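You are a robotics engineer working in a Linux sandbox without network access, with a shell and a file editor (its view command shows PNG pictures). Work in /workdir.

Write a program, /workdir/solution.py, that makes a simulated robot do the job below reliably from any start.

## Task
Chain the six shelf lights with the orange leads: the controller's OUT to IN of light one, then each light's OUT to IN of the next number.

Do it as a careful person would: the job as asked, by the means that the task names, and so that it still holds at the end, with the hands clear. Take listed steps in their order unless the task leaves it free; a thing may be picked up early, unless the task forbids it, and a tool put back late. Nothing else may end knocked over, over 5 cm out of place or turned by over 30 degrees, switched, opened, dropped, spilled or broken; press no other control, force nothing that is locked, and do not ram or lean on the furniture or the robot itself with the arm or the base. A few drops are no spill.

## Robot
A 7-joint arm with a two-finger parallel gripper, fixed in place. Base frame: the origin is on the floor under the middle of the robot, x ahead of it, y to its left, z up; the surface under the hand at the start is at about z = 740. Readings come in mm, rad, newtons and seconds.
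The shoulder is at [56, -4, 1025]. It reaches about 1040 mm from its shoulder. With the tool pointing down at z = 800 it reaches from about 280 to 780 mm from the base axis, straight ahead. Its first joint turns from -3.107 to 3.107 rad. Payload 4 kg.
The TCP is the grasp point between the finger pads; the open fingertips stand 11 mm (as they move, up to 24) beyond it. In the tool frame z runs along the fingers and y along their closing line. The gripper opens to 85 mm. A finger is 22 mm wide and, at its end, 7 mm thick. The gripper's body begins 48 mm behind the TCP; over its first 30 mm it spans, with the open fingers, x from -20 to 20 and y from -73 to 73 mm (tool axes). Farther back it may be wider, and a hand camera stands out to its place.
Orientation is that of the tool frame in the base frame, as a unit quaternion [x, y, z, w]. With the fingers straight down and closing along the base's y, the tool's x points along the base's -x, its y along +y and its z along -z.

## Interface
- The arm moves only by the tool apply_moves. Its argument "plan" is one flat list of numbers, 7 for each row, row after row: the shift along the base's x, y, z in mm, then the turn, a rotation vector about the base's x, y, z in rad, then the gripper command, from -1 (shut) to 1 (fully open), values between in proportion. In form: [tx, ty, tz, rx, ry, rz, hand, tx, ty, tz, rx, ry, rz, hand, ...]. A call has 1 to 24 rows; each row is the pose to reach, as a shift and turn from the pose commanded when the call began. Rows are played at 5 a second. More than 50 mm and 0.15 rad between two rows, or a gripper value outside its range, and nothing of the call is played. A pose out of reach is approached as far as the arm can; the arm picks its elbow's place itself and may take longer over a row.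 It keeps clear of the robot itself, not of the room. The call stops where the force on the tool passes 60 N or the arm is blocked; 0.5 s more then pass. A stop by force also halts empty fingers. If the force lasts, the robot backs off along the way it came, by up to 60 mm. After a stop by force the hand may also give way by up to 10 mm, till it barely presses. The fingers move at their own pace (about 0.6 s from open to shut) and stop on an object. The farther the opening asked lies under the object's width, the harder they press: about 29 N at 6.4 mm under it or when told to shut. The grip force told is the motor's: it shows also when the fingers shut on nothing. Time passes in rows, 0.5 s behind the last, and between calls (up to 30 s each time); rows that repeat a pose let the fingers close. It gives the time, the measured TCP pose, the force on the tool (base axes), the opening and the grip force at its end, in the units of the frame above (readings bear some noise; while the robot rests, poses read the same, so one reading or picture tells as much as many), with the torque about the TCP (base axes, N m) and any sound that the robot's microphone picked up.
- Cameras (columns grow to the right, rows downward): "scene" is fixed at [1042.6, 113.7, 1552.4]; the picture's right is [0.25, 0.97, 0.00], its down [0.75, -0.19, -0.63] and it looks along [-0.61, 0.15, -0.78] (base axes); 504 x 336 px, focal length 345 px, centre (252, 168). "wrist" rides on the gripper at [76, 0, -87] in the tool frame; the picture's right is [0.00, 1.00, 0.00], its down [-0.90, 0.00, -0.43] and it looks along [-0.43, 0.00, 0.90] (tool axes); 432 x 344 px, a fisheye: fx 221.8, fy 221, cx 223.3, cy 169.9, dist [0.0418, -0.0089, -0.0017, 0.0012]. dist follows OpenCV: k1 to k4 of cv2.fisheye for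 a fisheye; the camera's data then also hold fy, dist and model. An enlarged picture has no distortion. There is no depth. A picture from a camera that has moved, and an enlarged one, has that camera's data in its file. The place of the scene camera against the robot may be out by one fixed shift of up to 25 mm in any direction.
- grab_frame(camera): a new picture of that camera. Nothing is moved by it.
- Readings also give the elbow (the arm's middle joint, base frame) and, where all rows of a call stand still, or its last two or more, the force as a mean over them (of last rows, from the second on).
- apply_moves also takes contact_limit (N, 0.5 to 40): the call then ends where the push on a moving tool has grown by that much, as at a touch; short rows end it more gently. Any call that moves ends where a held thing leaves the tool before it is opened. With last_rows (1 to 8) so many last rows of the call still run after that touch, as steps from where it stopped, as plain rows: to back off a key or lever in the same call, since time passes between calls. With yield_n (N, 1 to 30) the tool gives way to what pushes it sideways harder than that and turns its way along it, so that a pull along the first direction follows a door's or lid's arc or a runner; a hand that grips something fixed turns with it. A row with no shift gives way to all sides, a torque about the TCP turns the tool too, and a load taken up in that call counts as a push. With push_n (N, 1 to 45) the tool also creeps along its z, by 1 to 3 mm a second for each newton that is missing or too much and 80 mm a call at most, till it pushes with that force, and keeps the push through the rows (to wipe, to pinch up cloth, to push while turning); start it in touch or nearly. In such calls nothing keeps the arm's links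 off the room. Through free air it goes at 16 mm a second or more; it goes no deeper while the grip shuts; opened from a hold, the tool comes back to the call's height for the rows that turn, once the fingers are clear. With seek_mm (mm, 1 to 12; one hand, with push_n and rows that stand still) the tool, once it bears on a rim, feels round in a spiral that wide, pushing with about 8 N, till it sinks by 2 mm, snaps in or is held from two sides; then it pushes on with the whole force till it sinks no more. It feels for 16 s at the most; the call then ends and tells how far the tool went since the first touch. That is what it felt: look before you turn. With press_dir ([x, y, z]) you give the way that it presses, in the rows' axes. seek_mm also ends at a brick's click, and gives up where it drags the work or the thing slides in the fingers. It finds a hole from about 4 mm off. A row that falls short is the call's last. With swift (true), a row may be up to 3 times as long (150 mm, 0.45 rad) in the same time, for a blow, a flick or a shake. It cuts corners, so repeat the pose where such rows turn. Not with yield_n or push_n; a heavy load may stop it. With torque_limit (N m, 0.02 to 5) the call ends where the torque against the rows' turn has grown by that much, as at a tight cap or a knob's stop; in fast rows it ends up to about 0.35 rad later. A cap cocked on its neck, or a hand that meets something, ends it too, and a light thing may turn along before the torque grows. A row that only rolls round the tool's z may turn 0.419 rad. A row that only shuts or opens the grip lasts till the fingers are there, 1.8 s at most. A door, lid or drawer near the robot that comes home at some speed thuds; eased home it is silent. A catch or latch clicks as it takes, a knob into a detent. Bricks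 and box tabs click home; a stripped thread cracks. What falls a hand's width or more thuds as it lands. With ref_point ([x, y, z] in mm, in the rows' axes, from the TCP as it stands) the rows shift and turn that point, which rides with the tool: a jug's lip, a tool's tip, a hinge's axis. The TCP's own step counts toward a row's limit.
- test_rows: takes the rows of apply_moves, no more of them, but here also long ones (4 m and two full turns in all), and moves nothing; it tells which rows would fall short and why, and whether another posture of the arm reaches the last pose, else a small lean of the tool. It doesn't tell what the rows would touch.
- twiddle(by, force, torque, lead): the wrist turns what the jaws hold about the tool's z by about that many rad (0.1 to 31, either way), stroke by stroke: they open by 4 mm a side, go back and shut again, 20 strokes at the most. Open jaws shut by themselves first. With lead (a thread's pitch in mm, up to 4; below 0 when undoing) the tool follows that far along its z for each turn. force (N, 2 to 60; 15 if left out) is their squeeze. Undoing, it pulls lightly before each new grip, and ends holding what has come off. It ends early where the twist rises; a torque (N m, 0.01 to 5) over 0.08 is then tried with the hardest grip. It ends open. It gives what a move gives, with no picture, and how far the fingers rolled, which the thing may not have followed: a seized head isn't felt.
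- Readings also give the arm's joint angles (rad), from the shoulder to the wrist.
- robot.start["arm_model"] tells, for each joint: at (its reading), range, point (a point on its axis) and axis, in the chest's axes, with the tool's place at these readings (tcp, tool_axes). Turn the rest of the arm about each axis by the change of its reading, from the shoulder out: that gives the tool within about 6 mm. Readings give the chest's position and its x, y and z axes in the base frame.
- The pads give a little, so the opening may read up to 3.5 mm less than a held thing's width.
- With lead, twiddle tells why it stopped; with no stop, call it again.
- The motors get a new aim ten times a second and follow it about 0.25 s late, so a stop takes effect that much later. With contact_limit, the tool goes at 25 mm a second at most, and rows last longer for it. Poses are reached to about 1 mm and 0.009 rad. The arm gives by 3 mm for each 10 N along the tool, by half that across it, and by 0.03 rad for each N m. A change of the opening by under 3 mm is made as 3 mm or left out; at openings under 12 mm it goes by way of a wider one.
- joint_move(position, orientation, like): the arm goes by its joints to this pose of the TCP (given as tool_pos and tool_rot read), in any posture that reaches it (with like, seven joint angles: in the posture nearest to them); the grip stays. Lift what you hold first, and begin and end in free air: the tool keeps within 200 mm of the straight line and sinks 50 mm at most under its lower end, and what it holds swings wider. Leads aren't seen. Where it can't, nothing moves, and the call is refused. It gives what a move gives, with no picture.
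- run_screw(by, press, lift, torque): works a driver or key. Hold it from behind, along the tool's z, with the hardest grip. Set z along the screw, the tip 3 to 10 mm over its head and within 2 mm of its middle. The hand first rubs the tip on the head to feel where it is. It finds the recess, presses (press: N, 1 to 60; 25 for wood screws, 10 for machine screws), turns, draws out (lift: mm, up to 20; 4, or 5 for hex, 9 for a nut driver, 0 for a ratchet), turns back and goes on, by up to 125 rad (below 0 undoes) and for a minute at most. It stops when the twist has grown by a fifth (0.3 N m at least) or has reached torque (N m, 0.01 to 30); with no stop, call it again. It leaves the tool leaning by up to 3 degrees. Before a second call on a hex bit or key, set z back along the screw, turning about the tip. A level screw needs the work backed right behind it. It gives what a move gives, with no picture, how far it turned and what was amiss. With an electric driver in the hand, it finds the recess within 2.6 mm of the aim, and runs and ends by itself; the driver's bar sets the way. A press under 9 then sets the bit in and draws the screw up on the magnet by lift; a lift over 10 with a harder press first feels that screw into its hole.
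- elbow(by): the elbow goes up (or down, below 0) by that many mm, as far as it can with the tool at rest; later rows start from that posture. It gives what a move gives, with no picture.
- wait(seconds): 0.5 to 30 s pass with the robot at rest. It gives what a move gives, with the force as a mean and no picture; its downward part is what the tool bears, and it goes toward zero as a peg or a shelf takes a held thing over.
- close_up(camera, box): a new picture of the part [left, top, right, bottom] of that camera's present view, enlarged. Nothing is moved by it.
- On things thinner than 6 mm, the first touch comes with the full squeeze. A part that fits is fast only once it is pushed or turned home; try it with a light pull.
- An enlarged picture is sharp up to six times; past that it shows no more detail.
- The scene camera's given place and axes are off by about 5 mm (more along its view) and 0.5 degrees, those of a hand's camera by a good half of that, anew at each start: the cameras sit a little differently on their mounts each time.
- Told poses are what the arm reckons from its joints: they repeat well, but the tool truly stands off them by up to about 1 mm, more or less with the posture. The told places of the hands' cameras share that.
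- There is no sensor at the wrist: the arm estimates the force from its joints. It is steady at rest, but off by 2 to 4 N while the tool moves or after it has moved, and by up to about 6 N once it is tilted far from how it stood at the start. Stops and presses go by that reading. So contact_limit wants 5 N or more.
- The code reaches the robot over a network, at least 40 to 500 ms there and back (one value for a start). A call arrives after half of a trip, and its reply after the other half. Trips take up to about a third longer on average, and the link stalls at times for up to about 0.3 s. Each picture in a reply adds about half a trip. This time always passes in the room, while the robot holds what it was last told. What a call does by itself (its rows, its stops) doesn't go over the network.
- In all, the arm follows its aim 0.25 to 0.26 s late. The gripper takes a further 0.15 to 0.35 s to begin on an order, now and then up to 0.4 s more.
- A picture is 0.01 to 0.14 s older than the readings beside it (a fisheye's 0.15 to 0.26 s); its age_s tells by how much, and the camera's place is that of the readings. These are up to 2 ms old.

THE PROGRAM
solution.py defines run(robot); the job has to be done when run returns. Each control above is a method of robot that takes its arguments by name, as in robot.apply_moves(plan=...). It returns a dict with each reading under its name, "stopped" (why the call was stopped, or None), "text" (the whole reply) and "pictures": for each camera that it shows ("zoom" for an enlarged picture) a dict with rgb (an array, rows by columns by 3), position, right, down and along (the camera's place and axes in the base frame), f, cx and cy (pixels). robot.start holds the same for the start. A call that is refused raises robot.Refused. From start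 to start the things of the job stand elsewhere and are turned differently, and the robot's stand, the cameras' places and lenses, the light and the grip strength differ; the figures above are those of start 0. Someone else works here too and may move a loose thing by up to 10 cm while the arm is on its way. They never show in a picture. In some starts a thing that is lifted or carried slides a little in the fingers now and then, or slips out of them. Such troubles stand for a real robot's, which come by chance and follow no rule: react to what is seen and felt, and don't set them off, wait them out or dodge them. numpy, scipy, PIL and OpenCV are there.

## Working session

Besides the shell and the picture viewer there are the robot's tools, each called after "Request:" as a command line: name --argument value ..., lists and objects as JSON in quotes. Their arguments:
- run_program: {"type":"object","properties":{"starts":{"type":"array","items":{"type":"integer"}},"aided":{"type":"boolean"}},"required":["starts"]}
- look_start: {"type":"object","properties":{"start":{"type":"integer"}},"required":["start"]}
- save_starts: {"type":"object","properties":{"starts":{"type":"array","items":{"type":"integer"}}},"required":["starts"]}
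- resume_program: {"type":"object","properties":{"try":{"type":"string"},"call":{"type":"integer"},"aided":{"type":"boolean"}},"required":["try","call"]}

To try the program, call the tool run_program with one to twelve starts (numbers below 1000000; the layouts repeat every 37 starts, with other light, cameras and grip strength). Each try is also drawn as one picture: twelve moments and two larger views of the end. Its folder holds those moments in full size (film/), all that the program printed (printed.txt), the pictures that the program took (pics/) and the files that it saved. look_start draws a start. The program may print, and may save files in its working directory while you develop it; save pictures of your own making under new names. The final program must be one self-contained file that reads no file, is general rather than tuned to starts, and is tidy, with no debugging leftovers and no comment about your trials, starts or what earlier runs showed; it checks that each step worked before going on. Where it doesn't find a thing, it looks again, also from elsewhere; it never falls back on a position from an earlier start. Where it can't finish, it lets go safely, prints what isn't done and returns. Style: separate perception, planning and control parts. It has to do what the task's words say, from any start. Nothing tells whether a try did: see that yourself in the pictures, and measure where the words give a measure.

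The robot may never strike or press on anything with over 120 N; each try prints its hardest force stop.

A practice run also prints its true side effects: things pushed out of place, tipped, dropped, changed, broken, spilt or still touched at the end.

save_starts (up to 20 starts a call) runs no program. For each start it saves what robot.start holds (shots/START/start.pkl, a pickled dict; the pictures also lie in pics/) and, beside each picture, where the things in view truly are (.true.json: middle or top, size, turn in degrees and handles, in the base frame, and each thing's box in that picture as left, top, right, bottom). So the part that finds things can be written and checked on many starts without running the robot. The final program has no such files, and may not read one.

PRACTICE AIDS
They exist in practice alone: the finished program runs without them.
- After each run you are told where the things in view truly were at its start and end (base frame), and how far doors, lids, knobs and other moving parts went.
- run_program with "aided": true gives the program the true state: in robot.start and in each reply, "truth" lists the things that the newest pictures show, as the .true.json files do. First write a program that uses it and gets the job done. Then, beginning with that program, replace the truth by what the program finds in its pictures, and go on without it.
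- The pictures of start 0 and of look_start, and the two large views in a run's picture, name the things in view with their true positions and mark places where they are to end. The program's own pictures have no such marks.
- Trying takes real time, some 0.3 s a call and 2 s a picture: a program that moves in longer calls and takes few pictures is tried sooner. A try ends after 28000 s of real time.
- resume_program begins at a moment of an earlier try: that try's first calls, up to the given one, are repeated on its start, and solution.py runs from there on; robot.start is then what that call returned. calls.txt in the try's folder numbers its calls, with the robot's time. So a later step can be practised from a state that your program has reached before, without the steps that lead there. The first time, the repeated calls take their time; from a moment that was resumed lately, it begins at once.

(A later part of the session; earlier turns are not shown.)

```bash
cd /workdir && cat src/70_job.py
```

```text
# --------------------------------------------------------------------------
# Control: handling a plug
# --------------------------------------------------------------------------

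class Hand:
    """Takes plugs, carries them and pushes them home."""

    FREE_HEIGHT = 235.0
    TUG, FIRM_PUSH, HARD_PUSH = 14.0, 24.0, 40.0
    HOPS = 1.6 * np.array([[0, 0], [-2, 0], [2, 0], [1, 2], [-1, 2], [-1, -2], [1, -2], [4, 0], [-4, 0],
                           [-3, 2], [-3, -2], [3, -2], [3, 2], [6, 0], [-6, 0], [0, 4], [0, -4]])

    def __init__(self, arm, camera, board):
        self.arm, self.camera, self.board = arm, camera, board
        self.earlier_snaps = 0

    def above(self, pose):
        height = max(pose.position[2], self.board.table + self.FREE_HEIGHT)
        return drawn_in(Pose(level(pose.position) + UP * height, pose.azimuth, np.clip(pose.tilt, -25 * DEG, 25 * DEG)))

    @property
    def holds_plug(self):
        return self.arm.opening == 0 and GRIP_GAP - 2.5 < self.arm.gap < GRIP_GAP * np.sqrt(2)

    @property
    def has_snapped(self):
        """Whether the plug that was taken last has been heard to snap in."""
        return self.arm.heard["snap"] > self.earlier_snaps

    def get_ready(self, plan):
        """Go to above the plug, in a posture from which the whole plan can be followed."""
        arm, hover = self.arm, drawn_in(plan.grip.backed(APPROACH), 5)
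        course = [hover, *plan.course, plan.course[-1].shifted(-UP * (HOVER + PIN_LENGTH))]
        arm.opening = FULL_GAP / 2
        if arm.travel(self.above(hover)) and arm.can_follow(course):
            return True
        return arm.reposture(self.above(hover)) and arm.can_follow(course)

    def aimed(self, grip):
        """The grip, corrected by a look at the plug from close by."""
        sighting = Sighting([self.camera.detail(grip.plug.centre, 45)], self.board)
        seen = sighting.refined([grip.plug], hold=(0.1, 0.1, 10, 1000, 1000, 30))[0]
        shift = seen.centre - grip.plug.centre
        if norm(shift) > 6 or seen.misfit > 1.2 or seen.direction @ grip.plug.direction < np.cos(14 * DEG):
            raise StepFailed("the plug is not where it was seen")
        return replace(grip, plug=Plug(seen.centre, grip.plug.axes), pose=grip.pose.shifted(shift))

    def take(self, grip):
        """Close the fingers on a plug; give its place in the tool frame."""
        arm, self.earlier_snaps = self.arm, self.arm.heard["snap"]
        if not arm.follow([drawn_in(grip.backed(APPROACH), 5)], step=25, settle=3):
            raise StepFailed("the way to the plug is blocked")
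        grip = self.aimed(grip)
        arm.set_opening(grip.gap)
        arm.follow([grip.backed(25)], step=15)
        arm.follow([grip.pose], step=5, settle=1, contact_limit=8)
        if norm(arm.pose.position - grip.pose.position) > 5:
            raise StepFailed("the fingers do not get round the plug")
        held = replace(grip, pose=arm.pose).held
        arm.set_opening(0)
        if not self.holds_plug:
            raise StepFailed("the fingers did not close on the plug's body")
        return held

    def pull_out(self, snapped):
        """Jerk the held plug out of its socket, since a slow pull would take the board
        along.  A plug that has snapped in and is not heard to come out is pushed home again."""
        arm, seat, pops = self.arm, self.arm.pose, self.arm.heard["pop"]
        arm.play([seat.shifted(60 * UP)] * 3, swift=True)
        if snapped and arm.heard["pop"] == pops:
            arm.follow([seat], step=5, contact_limit=self.FIRM_PUSH)
            self.press(self.FIRM_PUSH)
            raise StepFailed("the plug does not come out")

    def rake(self, plan):
        """Bear lightly on a plug with the shut fingertips and draw it along."""
        arm = self.arm
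        arm.opening = 0
        if not arm.follow([drawn_in(plan.grip.backed(APPROACH), 5), plan.grip.pose.shifted(8 * UP)], step=15, settle=2):
            raise StepFailed("the way to the plug is blocked")
        height = arm.touch_down() - 3
        arm.follow([pose.at_height(height) for pose in plan.course], step=4)
        arm.follow([arm.pose.shifted(20 * UP)], step=10)

    def carry(self, way):
        arrived = self.arm.follow(way, step=14, settle=3, contact_limit=self.TUG)
        if not self.holds_plug:
            raise StepFailed("the plug slipped out of the fingers")
        if not arrived:
            raise StepFailed("the plug's way is blocked")

    def press(self, force):
        """Push the held plug down, unless it has snapped in."""
        if not self.has_snapped:
            self.arm.press_down(40, contact_limit=force)

    def push_home(self, held, socket):
        """Touch the housing beside a socket with the held plug's pin.  Set the pin down lightly
        on the socket, and round about it, till it sinks deeper than that; then push the plug in."""
        arm = self.arm
        aim = plugging_pose(held, socket, arm.pose.azimuth)
        ways = turn(UP * aim.azimuth)[:, :2]
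        arm.follow([aim.shifted(ways @ [0, 7] + 5 * UP)], step=4, settle=1, contact_limit=8)
        rim = arm.touch_down()
        for hop in self.HOPS:
            arm.follow([pose.at_height(rim + 4) for pose in (arm.pose, aim.shifted(ways @ hop))], step=3, settle=2)
            arm.press_down(10, 6)
            rim = max(rim, arm.height)
            if rim - arm.height > 1.2:
                self.press(self.FIRM_PUSH)
                self.press(self.HARD_PUSH if rim - arm.height > 4.5 else self.FIRM_PUSH)
                if not self.has_snapped and (rim - arm.height > PIN_LENGTH + 2 or not self.holds_plug):
                    raise StepFailed("the plug has given way in the fingers")
                if self.has_snapped or rim - arm.height > 3.5:
                    return
        raise StepFailed("the plug does not find its socket")

    def put_back(self, plan):
        """Take the held plug back along its way, to where it was picked up."""
        arm, start = self.arm, plan.grip.pose
        course = densify([start, *plan.course], 30, 0.3)
        passed = np.argmin([norm(pose.position - arm.pose.position) + 100 * norm(pose.angles - arm.pose.angles) for pose in course])
        if arm.follow(course[passed:0:-1] + [start.shifted(20 * UP)], step=14):
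            arm.follow([start.shifted(4 * UP)], step=5, contact_limit=8)

    def let_go(self):
        """Open the fingers and draw them out from among the cords."""
        arm = self.arm
        if arm.opening == 0:
            room = self.board.distance_beside(arm.pose.to_base(UP * FINGERTIP)) - 20
            arm.set_opening(np.clip(2 * room, OPEN_GAPS[1], 52))
        if arm.height < self.board.table + self.FREE_HEIGHT - 10:
            back = drawn_in(arm.pose.shifted(45 * unit(UP - 2 * arm.pose.axes[:, 2])), 0)
            arm.follow([back], step=12)
            arm.follow([self.above(back.shifted(-50 * back.axes[:, 2]))], step=20)


# --------------------------------------------------------------------------
# Control: looking about
# --------------------------------------------------------------------------

class Lookout:
    """Moves the cameras so as to find the board and to keep track of the leads."""

    def __init__(self, arm):
        self.arm = arm
        self.camera, self.scene = HandCamera(arm), SceneCamera(arm)
        self.board = self.bench = self.table = None
        self.phases = itertools.count(0.0, 2.4)
        self.board_pictures, self.table_views, self.lying = [], [], np.zeros((0, 3))

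    def wide_views(self):
        """Views in which to look for the board: the scene camera's, then the hand camera's as well, from all round."""
        for angle in np.array([0, 40, -40, 20, -20]) * DEG:
            place = rough_board_place(self.scene.overview())
            if place is not None:
                yield self.scene.cover(ring(place, 380))
            target = level(SHOULDER) + 520 * heading(angle) + UP * SURFACE_GUESS
            yield from self.camera.tour(viewpoints(target, SURFACE_GUESS + 480, 1, 0), ring(target, 500))

    def find_board(self):
        """Find the board and tell its sockets apart; tell whether that has worked."""
        for view in self.wide_views():
            place = rough_board_place(view)
            if place is not None:
                try:
                    self.study_board(np.mean(find_lenses(view, place) or [place], axis=0))
                    return True
                except StepFailed as failure:
                    print(f"Looking for the lights: {failure}; looking again.")
        return False

    def felt_top(self, board):
        """The height of the sockets, from a light touch on a light's housing."""
        arm = self.arm
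        spot = min(board.lenses - NUMBER_OFFSET * board.axes[:, 1], key=lambda place: abs(norm(level(place - SHOULDER)) - 500))
        over = Pose(spot + UP * (FINGERTIP + 8), outward(spot))
        high = drawn_in(over.shifted(150 * UP))
        arm.opening = 0
        try:
            if not (arm.travel(high) and arm.follow([over], step=20, settle=2)):
                raise StepFailed("the lights are out of reach")
            top = arm.touch_down() - FINGERTIP + RIM_HEIGHT
        finally:
            arm.follow([high], step=20)
        if abs(top - board.top) > 5:
            raise StepFailed("the lights are not felt where they were seen")
        return top

    def study_board(self, middle):
        """Read the board from close by; then calibrate the hand camera anew with the board's height as felt."""
        def reading(*known):
            mount, holes = calibrate(self.board_pictures, *known)
            views = [View(picture, mount) for picture in self.board_pictures]
            board = read_board(views, holes)
            return board, mount, white_of(views, board)

        poses = viewpoints(middle, middle[2] + 315, 8, 24 * DEG, next(self.phases), 100 * DEG)
        self.board_pictures = self.board_pictures[-8:] + [view.picture for view in self.camera.tour(poses, ring(middle, 225))]
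        board = reading(middle)[0]
        self.board, self.camera.mount, self.camera.white = reading(level(board.middle) + UP * self.felt_top(board), 0.1)
        self.bench = Bench(self.board)

    def follow_board(self, views):
        """Find the board anew if the views show that it has moved."""
        board = self.board
        misses = board.misses(*board_marks(views, board.middle))
        if len(misses) >= 2 and np.median(misses) > 1:
            poses = viewpoints(board.middle, board.top + 360, 5, 20 * DEG, next(self.phases))
            views = self.camera.tour(poses, ring(board.middle, 215 + min(5 * np.median(misses), 90)))
            self.bench.move_with_board(*board.move_onto(*board_marks(views, board.middle)))

    def step_aside(self):
        """Take the arm out of the scene camera's view of the work."""
        out = outward(self.board.middle)
        side = out + 35 * DEG * np.sign(wrap(out - outward(self.scene.whole.position)))
        self.arm.travel(Pose(level(SHOULDER) + 340 * heading(side) + UP * (self.board.table + 330), side))

    def look(self, points, count=4):
        """Look at some points from several sides, and learn what lies there."""
        middle = (points.min(axis=0) + points.max(axis=0)) / 2
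        height = self.board.table + np.clip(2.0 * norm(points - middle).max() + 60, 340, 440)
        around = (points[:, None] + ring(np.zeros(3), 45, 6)).reshape(-1, 3)
        views = self.camera.tour(viewpoints(middle, height, count, 22 * DEG, next(self.phases)), around)
        if len(views) >= 2:
            self.follow_board(views)
            self.bench.update(Sighting(views, self.board))
        return views

    def look_at_sockets(self, numbers, radius=60.0):
        sockets = self.board.sockets[numbers]
        self.look(np.vstack([sockets, *(ring(socket + 50 * UP, radius, 6) for socket in sockets)]))

    def look_round(self, place, radius):
        self.look(np.vstack([ring(level(place) + UP * self.board.table, radius), level(place) + UP * (self.board.top + 70)]), 5)

    def look_at_board(self):
        for half in np.array_split(np.argsort(self.board.local(self.board.sockets)[:, 0]), 2):
            self.look_at_sockets(half, 30)

    def survey(self):
        """Look closely wherever the scene camera shows orange that is no part of a known lead."""
        board, bench = self.board, self.bench
        self.step_aside()
        picture = self.scene.cover(board.corners(0) + UP * TOP_HEIGHT).picture
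        if self.table is None:
            self.scene.mount = fit_scene_mount(picture, board)
            self.scene.white = white_of([View(picture, self.scene.mount)], board)
        scene = View(picture, self.scene.mount)
        spots = np.concatenate([orange_spots(self.scene.cover(ring(corner, 260)), board) for corner in board.corners(10)])
        visits = np.zeros(len(spots))
        for _ in range(8):
            known = scene.on_level(scene.project(points_of(bench.leads))[0], board.table + BODY_HALF)
            open_spots = (nearest_distance(spots, known) > 25) & (visits < 2)
            if len(bench.leads) >= len(board.links) or open_spots.sum() < 10:
                break
            patch = biggest_patch(spots[open_spots])
            near = nearest_distance(spots, patch) < 20
            again = int(visits[near].min())
            self.table_views += self.look(np.vstack([patch, ring(patch.mean(axis=0), 170 * again)]), 3 + again)
            visits += near
        self.map_table()

    def search(self):
        """Look at the board and all round it with the hand camera, till a loose lead is found."""
        corners = self.board.corners(70)
        for place in [self.board.middle, *(corners + np.roll(corners, 1, axis=0)) / 2, *corners]:
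            if not self.bench.loose:
                self.look_round(place, 200)
        self.map_table()

    def map_table(self):
        points = points_of(self.bench.loose)
        self.lying = np.vstack([self.lying, points[np.abs(points[:, 2] - self.board.table - 4) < 6]])
        self.table = Table(self.table_views[:16], self.board, self.lying)


# --------------------------------------------------------------------------
# Control: the job
# --------------------------------------------------------------------------

class Job:
    """Joins the links of the chain one after the other, going by what the cameras show."""

    MOST_STEPS, STEPS_OF_A_SEARCH = 36, 7

    def __init__(self, arm, lookout):
        self.arm, self.lookout, self.board, self.bench = arm, lookout, lookout.board, lookout.bench
        self.hand = Hand(arm, lookout.camera, self.board)
        self.snapped = set()
        self.tried, self.vain_looks = [], 0
        self.steps, self.freed = Counter(), Counter()
        self.surveyed = False

    @property
    def open_links(self):
        return [link for link in self.board.links if link not in self.bench.arches or {2 * link, 2 * link + 1} - self.snapped]

    @property
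    def planner(self):
        return Planner(self.bench, self.lookout.table)

    def choose(self, *choices):
        """The best plan.  Each choice is a surcharge and its plans, which are made only if they may win."""
        best = []
        for surcharge, plans in sorted(choices, key=FIRST):
            if not best or best[0][0] > surcharge + 2:
                best = cheapest(best + [(surcharge + plan.cost + sum(map(plan.likeness, self.tried)), plan) for plan in plans], 1)
        return best[0][1] if best else None

    def put_down(self, plan):
        """Put down a plug that is still held after a plan has failed, unless it sticks in
        a socket.  A lead that hangs free is laid out anew; any other goes back the way it came."""
        arm = self.arm
        if arm.opening > 0 or arm.gap < 1.5 or norm(arm.pose.position - plan.grip.pose.position) < 12:
            return
        free = arm.follow([arm.pose.shifted(15 * UP)], step=2, contact_limit=8)
        grip = replace(plan.grip, plug=plan.grip.held.in_base(arm.pose), pose=arm.pose)
        anew = free and plan.kind == "open" and self.choose((0, self.planner.laying_out(Lead.stub(grip.plug), [grip])))
        if anew and arm.can_follow(anew.way):
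            arm.follow(anew.way, step=14, contact_limit=Hand.TUG)
        elif free or nearest_distance(grip.plug.point(PIN_TIP), self.board.sockets) > 15:
            self.hand.put_back(plan)

    def move_plug(self, plan):
        hand, number, seat = self.hand, plan.socket, self.bench.socket_of(plan.grip.plug)
        held = hand.take(plan.grip)
        if plan.kind == "press":
            hand.press(hand.HARD_PUSH)
        else:
            if seat is not None:
                hand.pull_out(seat in self.snapped)
                self.snapped.discard(seat)
            self.bench.forget(plan.grip.plug)
            hand.carry(plan.way)
            if number is not None:
                hand.push_home(held, self.board.sockets[number])
        if number is not None and hand.has_snapped:
            self.snapped.add(number)
            self.bench.standing[number] = Plug(seated_plug(self.board.sockets[number]).centre, held.in_base(self.arm.pose).axes)

    def act(self, plan):
        """Do as planned and end with the hand free; after a failure, look at what has become of the plug."""
        try:
            if plan.kind == "rake":
                self.hand.rake(plan)
                self.bench.forget(plan.grip.plug)
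            else:
                self.move_plug(plan)
        except StepFailed:
            self.put_down(plan)
            place = plan.grip.held.in_base(self.arm.pose).centre
            self.hand.let_go()
            self.surveyed = False
            self.lookout.look_round(place, 150)
            raise
        self.hand.let_go()

    def carry_out(self, plan):
        """Move a plug as planned and look at the result."""
        bench, plug = self.bench, plan.grip.plug
        self.tried.append(plan)
        if not self.hand.get_ready(plan):
            raise StepFailed("the arm cannot follow the plan")
        pops_due = self.arm.heard["pop"] + (bench.socket_of(plug) in self.snapped)
        ends = {bench.socket_of(end) for lead in bench.leads if lead.has(plug) for end in lead.plugs}
        anchor = plan.socket if plan.socket is not None else min(ends - {None, bench.socket_of(plug)}, default=None)
        self.act(plan)
        if plan.lay is None:
            self.lookout.look_at_sockets([anchor, anchor ^ 1])
        elif anchor is None:
            self.lookout.look(plan.lay.point(np.array([0, -CORD_LENGTH - 50])))
        else:
            socket = self.board.sockets[anchor]
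            self.lookout.look(np.vstack([socket, socket + 85 * UP, ring(plan.lay.centre, 45), ring((socket + plan.lay.centre) / 2, 60)]))
        if self.arm.heard["pop"] > pops_due:
            self.check_seats()

    def check_seats(self):
        """Look at all sockets; a plug that is gone or stands proud of the others no longer counts as snapped in."""
        self.lookout.look_at_board()
        heights = {number: plug.centre[2] for number, plug in enumerate(self.bench.standing) if plug}
        self.snapped &= {number for number, height in heights.items() if height < np.median(list(heights.values())) + 3}

    def begin_link(self, link):
        """A plan for a link whose sockets are both empty; or a look, where more has to be known."""
        bench, planner = self.bench, self.planner
        if not self.surveyed and len(bench.leads) < len(self.board.links):
            self.surveyed = True
            self.lookout.survey()
            return None
        leads = [way for lead in bench.loose for way in (lead, lead.reversed())]
        strays = list(map(Lead.stub, bench.strays))
        plan = self.choose((0, planner.opening(link, leads)), (7, planner.fetching(leads)),
                           (12, planner.opening(link, strays)), (24, planner.fetching(strays)), (26, planner.raking(leads)))
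        if plan is None:
            self.steps[link] += self.STEPS_OF_A_SEARCH
            bench.leads = [lead for lead in bench.leads if lead not in bench.loose]
            self.lookout.survey()
            self.lookout.search()
        return plan

    def trace_link(self, filled):
        """Find out where the cord from a link's filled sockets goes.  Two plugs whose cords are hidden
        belong together if no other plug is within reach; otherwise one is taken out again."""
        bench, sockets = self.bench, self.board.sockets[filled]
        ends = [bench.standing[number] for number in filled]
        ends += [plug for plug in bench.strays if nearest_distance(plug.centre, sockets) < CORD_LENGTH]
        if self.vain_looks < 3:
            self.vain_looks += 1
            self.lookout.look_round(sockets.mean(axis=0), (270 - 50 * self.vain_looks) / len(filled))
        elif len(ends) == 2:
            bulge = np.outer(np.sin(np.linspace(0, np.pi, 30)), 50 * UP)
            bench.leads.append(Lead(tuple(ends), np.linspace(*(plug.point(TAIL_END) for plug in ends), len(bulge)) + bulge))
        else:
            return self.choose((0, self.planner.unplugging(filled[0])))
        return None

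    def finish_link(self, link, anchor):
        """A plan for a link whose lead stands in the socket `anchor`."""
        bench, planner, lead = self.bench, self.planner, self.bench.lead_from(anchor)
        if bench.standing[anchor ^ 1]:
            return self.choose((0, planner.fetching([lead])))
        plan = self.choose((0, planner.closing(anchor)), (6, planner.relaying(anchor)),
                           (22, planner.raking([lead.reversed()])), (24, planner.opening(link, [lead])))
        if plan is None:
            bench.forget(lead.plugs[1])
        return plan

    def reseat(self, number):
        """A plan for a plug that stands in its socket but has not snapped in: push it home or, if that
        fails, take it out.  One that withstands the push and is seen to sit all the way down is home already."""
        pushed = any(plan.kind == "press" and plan.socket == number for plan in self.tried)
        if pushed and self.bench.standing[number].centre[2] < seated_plug(self.board.sockets[number]).centre[2] + 1.2:
            self.snapped.add(number)
            return None
        plan = self.choose((0, self.planner.pressing(number)), (8, self.planner.unplugging(number)))
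        if plan is None:
            self.lookout.look_at_sockets([number])
        return plan

    def free_pinched_cord(self, number):
        """Take the plug in a socket out again, if a cord is caught under it."""
        if self.bench.pinches_cord(number) and self.freed[number] < 2:
            plan = self.choose((0, self.planner.unplugging(number)))
            if plan and plan.cost < 20:
                self.freed[number] += 1
                self.carry_out(plan)

    def next_plan(self, link):
        bench = self.bench
        self.snapped &= {number for number, plug in enumerate(bench.standing) if plug}
        filled = [number for number in (2 * link, 2 * link + 1) if bench.standing[number]]
        traced = sorted(filter(bench.lead_from, filled), key=lambda number: number in self.snapped)
        if not filled:
            return self.begin_link(link)
        if not traced:
            return self.trace_link(filled)
        if traced[0] not in self.snapped:
            return self.reseat(traced[0])
        return self.finish_link(link, traced[0])

    def advance(self, link):
        """Do the next thing toward joining a link: a look, or one move of a plug."""
        plan = self.next_plan(link)
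        if plan and plan.grip.plug.blur > Bench.SHARP and self.vain_looks < 5:
            self.vain_looks += 1
            leads = [lead for lead in self.bench.leads if lead.has(plan.grip.plug)]
            self.lookout.look(np.vstack([points_of(leads), ring(plan.grip.plug.centre, 30)]))
        elif plan:
            self.vain_looks = 0
            self.carry_out(plan)
            if plan.socket is not None:
                self.free_pinched_cord(plan.socket)

    def work(self):
        while self.open_links and self.steps[self.open_links[0]] < self.MOST_STEPS:
            link = self.open_links[0]
            self.steps[link] += 1
            try:
                self.advance(link)
                if link not in self.open_links:
                    self.tried, self.surveyed = [], False
                if not self.open_links:
                    self.check_seats()
            except StepFailed as failure:
                print(f"Lead to light {link + 1}: {failure}; trying again.")


def run(robot):
    arm = Arm(robot)
    lookout = Lookout(arm)
    if not lookout.find_board():
        print("Not done: the lights were not found, so no lead is plugged in.")
        return
    job = Job(arm, lookout)
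    try:
        job.work()
    finally:
        job.hand.let_go()
    for link in job.open_links:
        print(f"Not done: the lead from {f'light {link}' if link else 'the controller'} to light {link + 1}.")
```

```bash
cd /workdir && cat src/50_reach.py src/55_plan.py | head -c 29500
```

```text
# --------------------------------------------------------------------------
# Planning: reach and viewpoints
# --------------------------------------------------------------------------

def reach_margin(pose):
    """How far a pose lies inside of the arm's reach with the elbow up, in mm."""
    arm = pose.position - WRIST_TO_TCP * pose.axes[:, 2] - SHOULDER
    span = norm(arm)
    margin = min(UPPER_ARM + FOREARM - 8 - span, span - 290)
    if margin < 0:
        return margin
    along = (span ** 2 + UPPER_ARM ** 2 - FOREARM ** 2) / (2 * span)
    lift = unit(UP - unit(arm) * arm[2] / span)
    elbow = unit(arm) * along + lift * np.sqrt(UPPER_ARM ** 2 - along ** 2)
    bend = np.arccos(np.clip(unit(arm - elbow) @ pose.axes[:, 2], -1, 1))
    return min(margin, 200 * (WRIST_BEND_LIMIT - bend))


def drawn_in(pose, margin=15.0):
    """A pose, moved toward or away from the robot till it is within reach."""
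    shifts = sorted(np.arange(-300, 101, 10), key=abs)
    poses = (pose.shifted(shift * heading(outward(pose.position))) for shift in shifts)
    return next((near for near in poses if reach_margin(near) > margin), pose)


def aiming_pose(eye, target, azimuth):
    """The hand camera at `eye`, with the target amid the part of its view that is free of fingers."""
    ahead, aside, rise = turn(-UP * azimuth) @ unit(target - eye)
    return Pose.placing(CAMERA_AT, eye, azimuth, np.arcsin(ahead) + CAMERA_PITCH - 16 * DEG, np.arctan2(aside, -rise))


def viewpoints(target, eye_height, count=3, spread=22 * DEG, phase=0.0, twist=0.0):
    """Poses on a cone round a target; the cone leans toward the robot as far as reach demands.
    On its two sides the hand is turned by `twist`, either way."""
    out, best = outward(target), []
    for lean in np.array([0, 4, -4, 8, -8, 12, -12, 16, -16, 20, 24, 28, 32, 36, 40, 44]) * DEG:
        poses = []
        for i in range(count):
            across = heading(phase + np.pi + 2 * np.pi * i / count) * [0.8, 1, 0]
            way = turn(UP * out) @ turn([0, -lean, 0]) @ (UP + np.tan(spread) * across)
            eye = target + way * (eye_height - target[2]) / way[2]
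            pose = aiming_pose(eye, target, out + twist * np.clip(1.5 * across[1], -1, 1))
            if reach_margin(pose) > 10 and norm(level(pose.position)) > 270:
                poses.append(pose)
        best = max(best, poses, key=len)
        if len(best) == count:
            break
    return best


def ring(middle, radius, count=12):
    return np.array([middle + radius * heading(2 * np.pi * i / count) for i in range(count)])


# --------------------------------------------------------------------------
# Planning: grips and ways
# --------------------------------------------------------------------------

GRIP_GAP, OPEN_GAPS = 2 * BODY_HALF, (28.0, 21.0)
APPROACH, HOVER = 60.0, 12.0
BEND_LENGTH, HANG_BEHIND, HANG_BELOW = 30.0, 75.0, 180.0

# Slants of a grip with their costs: to plug in, the same from the table, and just to move a plug about.
PLUGGING_SLANTS = {slant * DEG: ((abs(slant) - 37) / 25) ** 2 for slant in (15, 22, 30, 35, 42, 50, 58, -30, -42, -52, -60, -68)}
FLAT_SLANTS = [slant for slant in PLUGGING_SLANTS if abs(slant) > 32 * DEG]
MOVING_SLANTS = {slant * DEG: 0.0 for slant in (40, 55, 72, 90, -90, -108, -125, -140)}

COST, FIRST = attrgetter("cost"), itemgetter(0)


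def cheapest(options, count):
    """The best of options that begin with their cost."""
    return [option for option in sorted(options, key=FIRST)[:count] if option[0] < np.inf]


class Obstacles:
    """What the hand should keep clear of.  Cords in the air give way, so they cost little."""

    MARGIN, MARGIN_UNDER_TIPS = 3.0, 0.4

    def __init__(self, board, plugs, cords):
        self.board, self.plugs, self.cords = board, plugs, cords
        self.cord = cord = np.concatenate([np.zeros((0, 3)), *cords])
        stiff = np.reshape([plug.point(np.array([-17.0, -8, 0, 8, 15])) for plug in plugs], (-1, 3))
        seated = nearest_distance(level(stiff), level(board.sockets)) < 5
        self.points, self.posts = np.vstack([cord, stiff]), stiff[seated]
        self.radii = np.r_[np.full(len(cord), CORD_RADIUS), np.tile([4.0, 7, 7, 7, 4], len(plugs))]
        self.weights = np.r_[np.where(board.clearance(cord) < 8, 0.3, 0.03), np.where(seated, 3.0, 0.7)]

    def overlap(self, distances, margin):
        return self.weights @ np.clip(self.radii + margin - distances, 0, 20)

    def cost(self, pose, gap, held=None):
        """How much the hand at a pose, with the plug that it holds, is in the way of things."""
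        skin = HandShape.skin(gap)
        points = pose.to_base(skin) + np.outer(skin[:, 2] > 0, (self.MARGIN - self.MARGIN_UNDER_TIPS) * UP)
        if np.any(self.board.clearance(points[points[:, 2] < self.board.top + self.MARGIN]) < self.MARGIN):
            return np.inf
        boxes = HandShape.boxes(gap)
        local = pose.to_tool(self.points)
        distances = box_distance(local[:, None] - boxes.mean(axis=1), np.ptp(boxes, axis=1) / 2).min(axis=1)
        if held:
            along = np.clip((local - held.centre) @ held.direction, TAIL_END - 25, PIN_TIP)
            distances = np.minimum(distances, norm(local - held.point(along)) - BODY_HALF)
        return self.overlap(distances, 2.0)

    def way_cost(self, poses, held):
        """The worst moment of a way, the arm's reach included."""
        dense = densify(poses, 22, 0.3)
        strain = max(map(strain_of, dense))
        return strain if strain == np.inf else strain + max(self.cost(pose, GRIP_GAP, held) for pose in dense)

    def snag_cost(self, poses, held):
        """The risk that the held plug hooks a cord on its way and pinches it against the
        socket, or that it goes through the loop of a cord and draws that tight."""
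        track = np.array([pose.to_base(held.point(BODY_FRONT)) for pose in densify(poses, 6, 0.3)])
        cost = 6 * np.clip((22 - nearest_distance(track, self.cord).min()) / 14, 0, 1)
        for cord in self.cords:
            offsets = cord - track[:, None]
            under = np.any((norm(offsets[..., :2]) < 10) & (offsets[..., 2] > -PIN_LENGTH), axis=1)
            spans = norm(offsets[np.argmax(under):, [0, -1], :2]).sum(axis=1)
            if under.any() and spans.max() > spans[0] + 15:
                cost += 10 * np.clip((spans.max() - 150) / 50, 0, 1)
        return cost

    def winding_cost(self, anchor, poses, held):
        """The risk that the cord from a standing plug to the held one is swept against another standing plug."""
        track = np.array([pose.to_base(held.centre) for pose in densify(poses, 12, 0.3)])
        swept = np.linspace(anchor.centre + 50 * UP, track, 20).reshape(-1, 3)
        posts = self.posts[norm(level(self.posts - anchor.centre)) > 20]
        return 10 * np.any(nearest_distance(level(posts), level(swept[swept[:, 2] < self.board.top + 80])) < 10)

    def clearest_entry(self, way, held, allowed):
        """The cost of a way to a socket, and the way.  Where cords arch over the socket,
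        it is changed so that the plug comes down beside them and slips in underneath."""
        end, ways = way[-1], [(self.snag_cost(way[-3:], held), way)]
        for aside in np.vstack([ring(np.zeros(3), radius, 10) for radius in (1, 22, 44)]) if ways[0][0] > 0 else []:
            entry = [end.shifted(aside + 55 * UP), end.shifted(aside + 2 * UP), end]
            if allowed(entry[0]):
                ways.append((self.snag_cost([way[-3], *entry], held) + norm(aside) / 50, way[:-2] + entry))
        before = self.snag_cost(way[:-2], held)
        return min(((before + cost + 0.6 * self.way_cost(way, held), way) for cost, way in cheapest(ways, 5)), key=FIRST)


def strain_of(pose):
    """A cost that grows toward the limits of the arm's reach and of its last joint."""
    margin = reach_margin(pose)
    twist = abs(pose.azimuth - outward(pose.position))
    if margin < 0 or twist > 190 * DEG:
        return np.inf
    return 1.5 * max(0.0, 1 - margin / 25) + 3 * (max(0.0, twist - 140 * DEG) / (40 * DEG)) ** 2


@dataclass
class Grip:
    """A way to take a plug.  `slant` is the angle between the pin and the fingers;
    it is negative where the cord, not the pin, points to the camera side."""
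    plug: Plug
    pose: Pose
    gap: float
    slant: float
    cost: float

    @cached_property
    def held(self):
        """The plug in the tool frame, once the fingers have squared it up."""
        return Plug(self.pose.to_tool(self.plug.centre) * [1, 0, 1], turn([0, self.slant, 0]))

    def backed(self, distance):
        return self.pose.shifted(distance * unit(UP - self.pose.axes[:, 2]))


def gripping_pose(plug, roll, slant, depth):
    """The fingertips reach `depth` past the plug's axis and leave the end of its body free."""
    frame = Plug.along(plug.centre, plug.direction, roll + np.pi).axes
    sine, cosine = abs(np.sin(slant)), abs(np.cos(slant))
    above = FINGERTIP * sine + FINGER_HALF_WIDTH * cosine - depth
    ahead = (BODY_FRONT - 4 - FINGERTIP * cosine - FINGER_HALF_WIDTH * sine) * np.sign(np.cos(slant))
    axes = frame @ turn([0, -abs(slant), 0]) @ turn(UP * np.pi * (slant < 0))
    return Pose.from_axes(plug.centre + frame @ [above, 0, ahead], axes, outward(plug.centre))


def usual_hold(slant):
    """A plug in the tool frame, when it has been taken from the table."""
    plug = Plug.along(np.zeros(3), heading(0))
    return plug.in_tool(gripping_pose(plug, 0, slant, 5))


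def grips_of(plug, obstacles, slants=PLUGGING_SLANTS):
    """The best grip of a plug for each slant, cheapest first."""
    steep = plug.direction[2] < -0.85
    rolls = np.arange(-180, 180, 15) if steep else np.arange(-45, 46, 15)
    best = []
    for slant, slant_cost in slants.items():
        options = []
        for roll, depth in itertools.product(rolls * DEG, (12.0, 8.0, 5.0, 3.0)):
            pose = gripping_pose(plug, roll, slant, depth)
            skew = np.arccos(np.clip(np.abs(pose.axes[:, 1] @ plug.axes[:, :2]).max(), 0, 1))
            cost = strain_of(pose) + (skew / (25 * DEG)) ** 4 + (pose.roll / (25 * DEG)) ** 2 + 12 / depth ** 2 + slant_cost
            if cost < 12 and pose.axes[2, 2] < -0.45:
                options += [Grip(plug, pose, gap, slant, cost + extra) for gap, extra in zip(OPEN_GAPS, (0, 0.7))]
        cheapest = None
        for grip in sorted(options, key=COST):
            if cheapest and cheapest.cost <= grip.cost:
                break
            grip.cost += obstacles.cost(grip.pose, GRIP_GAP) + 0.3 * strain_of(grip.backed(APPROACH / 2))
            if grip.cost < np.inf:
                grip.cost += max(obstacles.cost(grip.backed(distance), grip.gap) for distance in (0, 12, 30, APPROACH))
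            if grip.cost < (cheapest.cost if cheapest else np.inf):
                cheapest = grip
        best += [cheapest] if cheapest else []
    return sorted(best, key=COST)


def plugging_pose(held, tip, azimuth):
    """The pose in which the held plug points straight down, with its pin's tip at a place."""
    return Pose.placing(held.point(PIN_TIP), tip, azimuth, -np.arctan2(held.direction[0], held.direction[2]))


def lean_of(held, azimuth):
    """The bearing toward which the hand leans when the held plug points down."""
    return azimuth + np.pi * (held.direction[0] < 0)


def leans_at(socket, held, obstacles):
    """The azimuths at which a plug can be pushed into a socket, each with its cost."""
    leans = []
    for azimuth in outward(socket) + np.arange(-180, 181, 12) * DEG:
        poses = [plugging_pose(held, socket + UP * height, azimuth) for height in (-PIN_LENGTH, 25)]
        cost = max(map(strain_of, poses))
        if cost < np.inf:
            cost += max(obstacles.cost(pose, OPEN_GAPS[1]) for pose in poses)
        if cost < np.inf:
            leans.append((azimuth, cost))
    return leans


def is_slack(first, second):
    """Whether a cord joins two plugs with length to spare and without a sharp bend."""
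    chord = second.point(TAIL_END) - first.point(TAIL_END)
    cosines = np.array([-first.direction @ unit(chord), second.direction @ unit(chord)])
    return norm(chord) + np.sum(1.6 * BEND_LENGTH * (1 - np.sqrt((1 + np.clip(cosines, -1, 1)) / 2))) < CORD_LENGTH - 25


def arch_cost(held, azimuth, picked_at, lying, final):
    """How much the cord is twisted and wound round the hand as a lead's second plug goes in.
    `lying` and `final` are this plug's bearings from the first one."""
    azimuth, picked_at, final = lean_of(held, azimuth), lean_of(held, picked_at), wrap(final, lying)
    twist = azimuth - picked_at + wrap(picked_at - lying) + 2 * (lying - final)
    return (twist / (190 * DEG)) ** 2 + (wrap(azimuth - final) / (108 * DEG)) ** 4 + abs(lying - final) / (180 * DEG)


def hooking_cost(grip, cord):
    """The risk that the hand camera comes down past the gripped plug's own cord and hooks it."""
    beyond, aside, ahead = (grip.pose.to_tool(cord) - CAMERA_AT).T
    passing = (beyond > -45) & (np.abs(aside) < 35) & (ahead > -38) & (ahead < 5)
    return 5 * np.clip(1 - beyond[passing].min(initial=np.inf) / 8, 0, 1)


def laying_pose(grip, lay, rotation):
    """The pose that puts a gripped plug down as `lay`, turned by about `rotation` from how it lay."""
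    azimuth = wrap(bearing(lay.direction) + np.pi * (grip.slant < 0), grip.pose.azimuth + rotation)
    pose = Pose.placing(grip.held.centre, lay.centre, azimuth, np.pi / 2 - grip.slant % np.pi)
    lowest = pose.to_base(HandShape.skin(GRIP_GAP))[:, 2].min()
    return pose.shifted(UP * max(1.5, lay.centre[2] - BODY_HALF + 2.5 - lowest))


def swinging_way(grip, anchor, end, highest):
    """Lift a lead's loose plug as far as its cord allows, turn it there and bring it down to a pose."""
    held = grip.held
    start, goal = grip.plug.centre, held.in_base(end).centre
    first, last = (place + min(0.45, highest / 250, max(0, 1 - 100 / norm(level(place - anchor.centre)))) * (anchor.centre - place)
                   for place in (start, goal))
    stations = [(first, grip.pose.azimuth, np.clip(grip.pose.tilt, -20 * DEG, 20 * DEG)),
                ((first + last) / 2, (grip.pose.azimuth + end.azimuth) / 2, 0),
                (last, end.azimuth, np.clip(end.tilt, -20 * DEG, 20 * DEG))]
    way = [grip.pose.shifted(25 * UP + 8 * norm(level(grip.plug.direction)) * unit(level(anchor.centre - start)))]
    for place, *angles in stations:
        heights = anchor.centre[2] + np.arange(highest, 25, -10)
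        poses = (drawn_in(Pose.placing(held.centre, level(place) + UP * height, *angles), 10) for height in heights)
        way.append(next((pose for pose in poses if is_slack(anchor, held.in_base(pose))), None))
    return None if None in way else way + [end.shifted(15 * UP), end]


def landing_way(held, socket, azimuth, lay):
    """Set the hanging plug of a lead down on its pin, topple it so that it lies as `lay`
    does, and take the held one from there to a socket."""
    touch = lay.point(PIN_TIP) + UP * (HANG_BELOW - BODY_HALF) + HANG_BEHIND * heading(lean_of(held, azimuth))
    onward = level(socket - touch)
    tips = [touch + share * onward + rise * UP for share, rise in ((0, 40), (0, 4), (0.3, -20), (0.6, -55))]
    return [plugging_pose(held, tip, azimuth) for tip in [*tips, socket + UP * (HOVER + 20), socket + UP * HOVER]]


def detour(start, goal, board):
    """The corners by which a hanging plug gets round the board."""
    corners = list(level(board.corners(35)))
    routes = [[], *([corner] for corner in corners), *map(list, itertools.permutations(corners, 2))]

    def length(route):
        points = np.array([level(start), *route, level(goal)])
        samples = np.linspace(points[:-1], points[1:], 20)
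        return norm(np.diff(points, axis=0)).sum() + 20 * max(0, -board.distance_beside(samples).min())

    return min(routes, key=length)


def hanging_way(grip, lead, end, board, table):
    """Lift a lead by one plug till it hangs free over the table, and carry it to where its landing begins."""
    raised, height = [grip.pose.shifted(30 * UP)], end.position[2] + 12
    angles = grip.pose.azimuth, np.clip(grip.pose.tilt, -25 * DEG, 25 * DEG)
    places = plan_grid(grip.plug.centre, heading(0), 300, 300, 20).reshape(-1, 3)
    costs = (norm(places - grip.plug.centre) + nearest_distance(level(places), level(lead.points))
             + 6 * np.maximum(45 - board.distance_beside(places), 0) + 4 * np.maximum(90 - table.margin(places), 0))
    poses = (Pose(level(place) + UP * height, *angles) for place in places[np.argsort(costs)])
    lifted = next((pose for pose in poses if reach_margin(pose) > 25), end)
    if board.distance_beside(lead.points).min() < 0:
        over = Pose(level(grip.plug.centre + lead.points.mean(axis=0)) / 2 + UP * (height + 90), *angles)
        raised += [over, lifted.at_height(height + 90)]
    places = np.array([level(lifted.position), *detour(lifted.position, end.position, board), level(end.position)])
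    shares = np.cumsum(norm(np.diff(places, axis=0)) + 1)
    turning = [Pose(place + UP * height, *lifted.toward(end, (share / shares[-1]) ** 2).angles)
               for place, share in zip(places[1:-1], shares)]
    return raised[:1] + [drawn_in(pose, 12) for pose in densify([*raised, lifted, *turning, end], 130, 0.7)[:-1]]


# --------------------------------------------------------------------------
# Planning: what to do next
# --------------------------------------------------------------------------

@dataclass
class Plan:
    """Take a plug and carry it along `way`; then push it into the socket with the given
    number, or let go of it if there is none.  `lay` is the plug that ends on the table."""
    kind: str
    grip: Grip
    way: list
    cost: float
    socket: int = None
    lay: Plug = None

    @property
    def course(self):
        return [self.grip.pose, *self.way]

    def likeness(self, other):
        """A cost for trying this plan after another one has been tried."""
        def alike(a, b):
            return norm(a.position - b.position) < 15 and norm(a.angles - b.angles) < 20 * DEG

        same_remedy = self.kind == other.kind and self.kind not in ("open", "close")
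        return 3 * alike(self.grip.pose, other.grip.pose) + 1.5 * alike(self.course[-1], other.course[-1]) + 5 * same_remedy


class Planner:
    """Makes plans for the bench as it is known."""

    def __init__(self, bench, table):
        self.bench, self.board, self.table = bench, bench.board, table

    def place_cost(self, points, edge=70.0):
        """A cost for points near the table's edge or near the board."""
        margin, beside = self.table.margin(points), self.board.distance_beside(np.atleast_2d(points))
        return np.where((margin < 22) | (beside < 15), np.inf, 5 * np.maximum(1 - margin / edge, 0) + 5 * np.maximum(1 - beside / 50, 0))

    def likely_grips(self, lay, obstacles):
        """The grips of a plug that is going to lie about as `lay` does."""
        farther = lay.centre + 15 * heading(outward(lay.centre))
        strayed = [lay, *(lying_plug(farther, bearing(lay.direction) + error * DEG, self.board.table) for error in (-28, 28))]
        for slant in FLAT_SLANTS:
            poses = [gripping_pose(plug, 0, slant, 5) for plug in strayed]
            if strain_of(poses[0]) < np.inf:
                cost = np.mean([min(strain_of(pose) + obstacles.cost(pose, OPEN_GAPS[0]), 12) for pose in poses])
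                yield Grip(lay, poses[0], OPEN_GAPS[0], slant, PLUGGING_SLANTS[slant] + cost)

    def lays_round(self, anchor, shapes, obstacles):
        """How the far plug of a lead that stands in the socket `anchor` can lie: the cost of its place,
        the cost of closing the link from there, and the plug.  `shapes` are its distances and bends."""
        first, second = self.board.sockets[[anchor, anchor ^ 1]]
        crowded = Obstacles(self.board, [*obstacles.plugs, seated_plug(first)], obstacles.cords)
        closings = {slant: leans_at(second, usual_hold(slant), crowded) for slant in FLAT_SLANTS}
        for angle, (distance, bend) in itertools.product(np.arange(0, 360, 10) * DEG, shapes):
            lay = lying_plug(first + distance * heading(angle), angle + bend * DEG, self.board.table)
            cost = self.place_cost(lay.centre)[0]
            if cost < np.inf:
                cord = np.linspace(level(first), level(lay.centre), 20)[4:]
                cost += min(obstacles.overlap(nearest_distance(level(obstacles.points), cord), 10), 4)
                yield cost, min((grip.cost + lean + arch_cost(grip.held, azimuth, grip.pose.azimuth, angle, bearing(second - first))
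                                 for grip in self.likely_grips(lay, crowded) for azimuth, lean in closings[grip.slant]), default=np.inf), lay

    def landings(self, lays, held, obstacles):
        """Ways to begin a link: cost, the way, the socket to begin with and the far plug's lay."""
        options = []
        for number, rated in lays.items():
            socket = self.board.sockets[number]
            leans = leans_at(socket, held, obstacles)
            for lay_cost, lay in rated:
                onward = bearing(socket - lay.centre)
                options += cheapest([(lay_cost + cost + (wrap(lean_of(held, azimuth) - onward) / (50 * DEG)) ** 2, number, azimuth, lay)
                                     for azimuth, cost in leans], 3)
        for cost, number, azimuth, lay in cheapest(options, 40):
            straight = landing_way(held, self.board.sockets[number], azimuth, lay)
            extra, way = obstacles.clearest_entry(straight, held, lambda pose: (pose.position - straight[-1].position) @ lay.direction > -12)
            yield cost + extra, way, number, lay

    def opening(self, link, leads):
        """Plans that bring the first plug of one of the given leads into a socket of a link."""
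        bench, board = self.bench, self.board
        if not leads:
            return
        fixed = bench.obstacles(leads[0].plugs[0], bench.arches.values())
        lays = {}
        for number in (2 * link, 2 * link + 1):
            rated = []
            for cost, closing, lay in self.lays_round(number, [(210, 0), (185, 0), (160, 0)], fixed):
                relaying = 7 + 4 * strain_of(Pose(lay.centre + 20 * UP, outward(lay.centre)))
                slack = 215 - norm(lay.centre - board.sockets[number])
                rated.append((cost + min(closing, relaying) + 0.1 * min(closing, 20) + slack / 25, lay))
            lays[number] = cheapest(rated, 30)
        by_slant, options = {}, []
        for lead in leads:
            others = points_of([other for other in bench.loose if not other.has(lead.plugs[0])])
            nearness = nearest_distance(lead.cord, others)
            tangle = 2 * np.any(nearness < 8) + 3 * np.any(nearness[:len(nearness) // 3] < 8)
            for grip in grips_of(lead.plugs[0], bench.obstacles(lead.plugs[0]))[:3]:
                if grip.slant not in by_slant:
                    by_slant[grip.slant] = list(self.landings(lays, grip.held, fixed))
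                options += cheapest([(grip.cost + tangle + cost + 5 * max(0, 1 - nearest_distance(lay.centre, others) / 60)
                                      + norm(lay.centre - grip.plug.centre) / 150 + abs(way[0].azimuth - grip.pose.azimuth) / (200 * DEG),
                                      grip, lead, way, number, lay) for cost, way, number, lay in by_slant[grip.slant]], 3)
        for cost, grip, lead, landing, number, lay in cheapest(options, 30):
            way = hanging_way(grip, lead, landing[0], board, self.table)
            yield Plan("open", grip, way + landing, cost + 0.5 * max(map(strain_of, densify(way + landing[:1], 50, 0.3))), number, lay)

    def closing(self, anchor):
        """Plans that bring the far plug of the lead in the socket `anchor` into the link's other socket."""
        lead = self.bench.lead_from(anchor)
        seated, plug = lead.plugs
        socket, obstacles = self.board.sockets[anchor ^ 1], self.bench.obstacles(plug)
        lying, final = bearing(plug.centre - seated.centre), bearing(socket - seated.centre)
        grips = [replace(grip, cost=grip.cost + hooking_cost(grip, lead.cord)) for grip in grips_of(plug, obstacles)]
        options = [(grip.cost + cost + arch_cost(grip.held, azimuth, grip.pose.azimuth, lying, final), grip, azimuth)
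                   for grip in grips for azimuth, cost in leans_at(socket, grip.held, obstacles)]
        for cost, grip, azimuth in cheapest(options, 24):
            way = swinging_way(grip, seated, plugging_pose(grip.held, socket + UP * HOVER, azimuth), 150)
            if way:
                extra, way = obstacles.clearest_entry(way, grip.held, lambda pose: is_slack(seated, grip.held.in_base(pose)))
                yield Plan("close", grip, way, cost + extra, anchor ^ 1)

    def pressing(self, number):
        """Plans that take a new grip of a plug that stands in a socket, to push it home."""
        plug = self.bench.standing[number]
        return (Plan("press", grip, [], grip.cost, number) for grip in grips_of(plug, self.bench.obstacles(plug)))

    def relaying(self, anchor):
        """Plans that lay the far plug of the lead in the socket `anchor` so that it is easier to take.
        The cord springs back, so the plug is turned farther than it is to lie."""
        seated, plug = self.bench.lead_from(anchor).plugs
        obstacles = self.bench.obstacles(plug)
        grips, lying = grips_of(plug, obstacles, MOVING_SLANTS), bearing(plug.centre - seated.centre)
        lasting = 0.45 * norm(level(plug.direction)) * np.clip(wrap(bearing(plug.direction) - lying), -1, 1)
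        shapes = [(distance, lasting / DEG + side * bend) for distance, bend in ((200, 5), (190, 18), (165, 38), (135, 55)) for side in (-1, 1)]
        options = []
        for cost, closing, lay in self.lays_round(anchor, shapes, obstacles) if grips else []:
            side = wrap(bearing(lay.centre - seated.centre), lying)
            bend = (wrap(bearing(lay.direction) - side) - lasting) / 0.55
            overbent = lying_plug(lay.centre, side + bend, self.board.table)
            for grip in grips:
                end = laying_pose(grip, overbent, side + bend - wrap(lean_of(grip.held, grip.pose.azimuth), lying))
                options.append((cost + closing + (bend / (70 * DEG)) ** 2 + abs(side - lying) + grip.cost + strain_of(end), grip, end, lay))
        for (cost, grip, end, lay), highest in itertools.product(cheapest(options, 20), (40, 150)):
            way = swinging_way(grip, seated, end, highest)
            if way:
                risk = 0.6 * obstacles.way_cost(way, grip.held) + obstacles.winding_cost(seated, way, grip.held)
                yield Plan("relay", grip, way, cost + risk + highest / 200, lay=lay)

    def laying_out(self, lead, grips):
        """Plans that lay a lead out straight, where its first plug is easy to take, with one of the given grips."""
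        board, plug = self.board, lead.plugs[0]
        places = plan_grid(level(board.middle) + UP * (board.table + BODY_HALF), board.axes[:, 0], 480, 420, 30).reshape(-1, 3)
        places = places[self.place_cost(places, 45) < 2]
        obstacles = self.bench.obstacles(plug, [other for other in self.bench.leads if not other.has(plug)])
        lines, options = [], []
        for angle in bearing(board.axes[:, 0]) + np.arange(0, 360, 22.5) * DEG if grips else []:
            stretches = [places - back * heading(angle) for back in np.arange(-20, CORD_LENGTH + 60, 30)]
            costs = np.max([self.place_cost(points, 50) + np.maximum(4 - nearest_distance(level(points), level(obstacles.points)) / 10, 0)
                            for points in stretches], axis=0) + norm(places - plug.centre) / 300
            lines += cheapest(zip(costs, places, itertools.repeat(angle)), 4)
        for cost, place, angle in lines:
            lay = lying_plug(place, angle, board.table)
            cost += min(map(COST, self.likely_grips(lay, obstacles)), default=np.inf)
            for grip in grips:
                end = laying_pose(grip, lay, outward(place) - grip.pose.azimuth)
                options.append((cost + grip.cost + strain_of(end) + abs(end.azimuth - grip.pose.azimuth) / 3, grip, end, lay))
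        for cost, grip, end, lay in cheapest(options, 10):
            landing = [drawn_in(end.shifted(rise * UP - back * lay.direction), 12)
                       for back, rise in ((270, 310), (250, 240), (150, 170), (40, 70), (10, 20))] + [end]
            way = hanging_way(grip, lead, landing[0], board, self.table) + landing
            yield Plan("fetch", grip, way, cost + 0.6 * obstacles.way_cost(way, grip.held), lay=lay)

    def fetching(self, leads):
        """Plans that take one of the given leads by its first plug and lay it out."""
        for lead in leads:
            yield from self.laying_out(lead, grips_of(lead.plugs[0], self.bench.obstacles(lead.plugs[0]), MOVING_SLANTS))

    def raking(self, leads):
        """Plans that draw the first plug of one of the given leads over the table, under the
        shut fingertips, to where there is room to grip it."""
        for lead in leads:
            plug, other = lead.plugs
            obstacles, tied = self.bench.obstacles(plug), self.bench.socket_of(other) is not None
            places = [place for place in ring(plug.centre, 55, 16) if not tied or norm(place - other.centre) < CORD_LENGTH - 3
```

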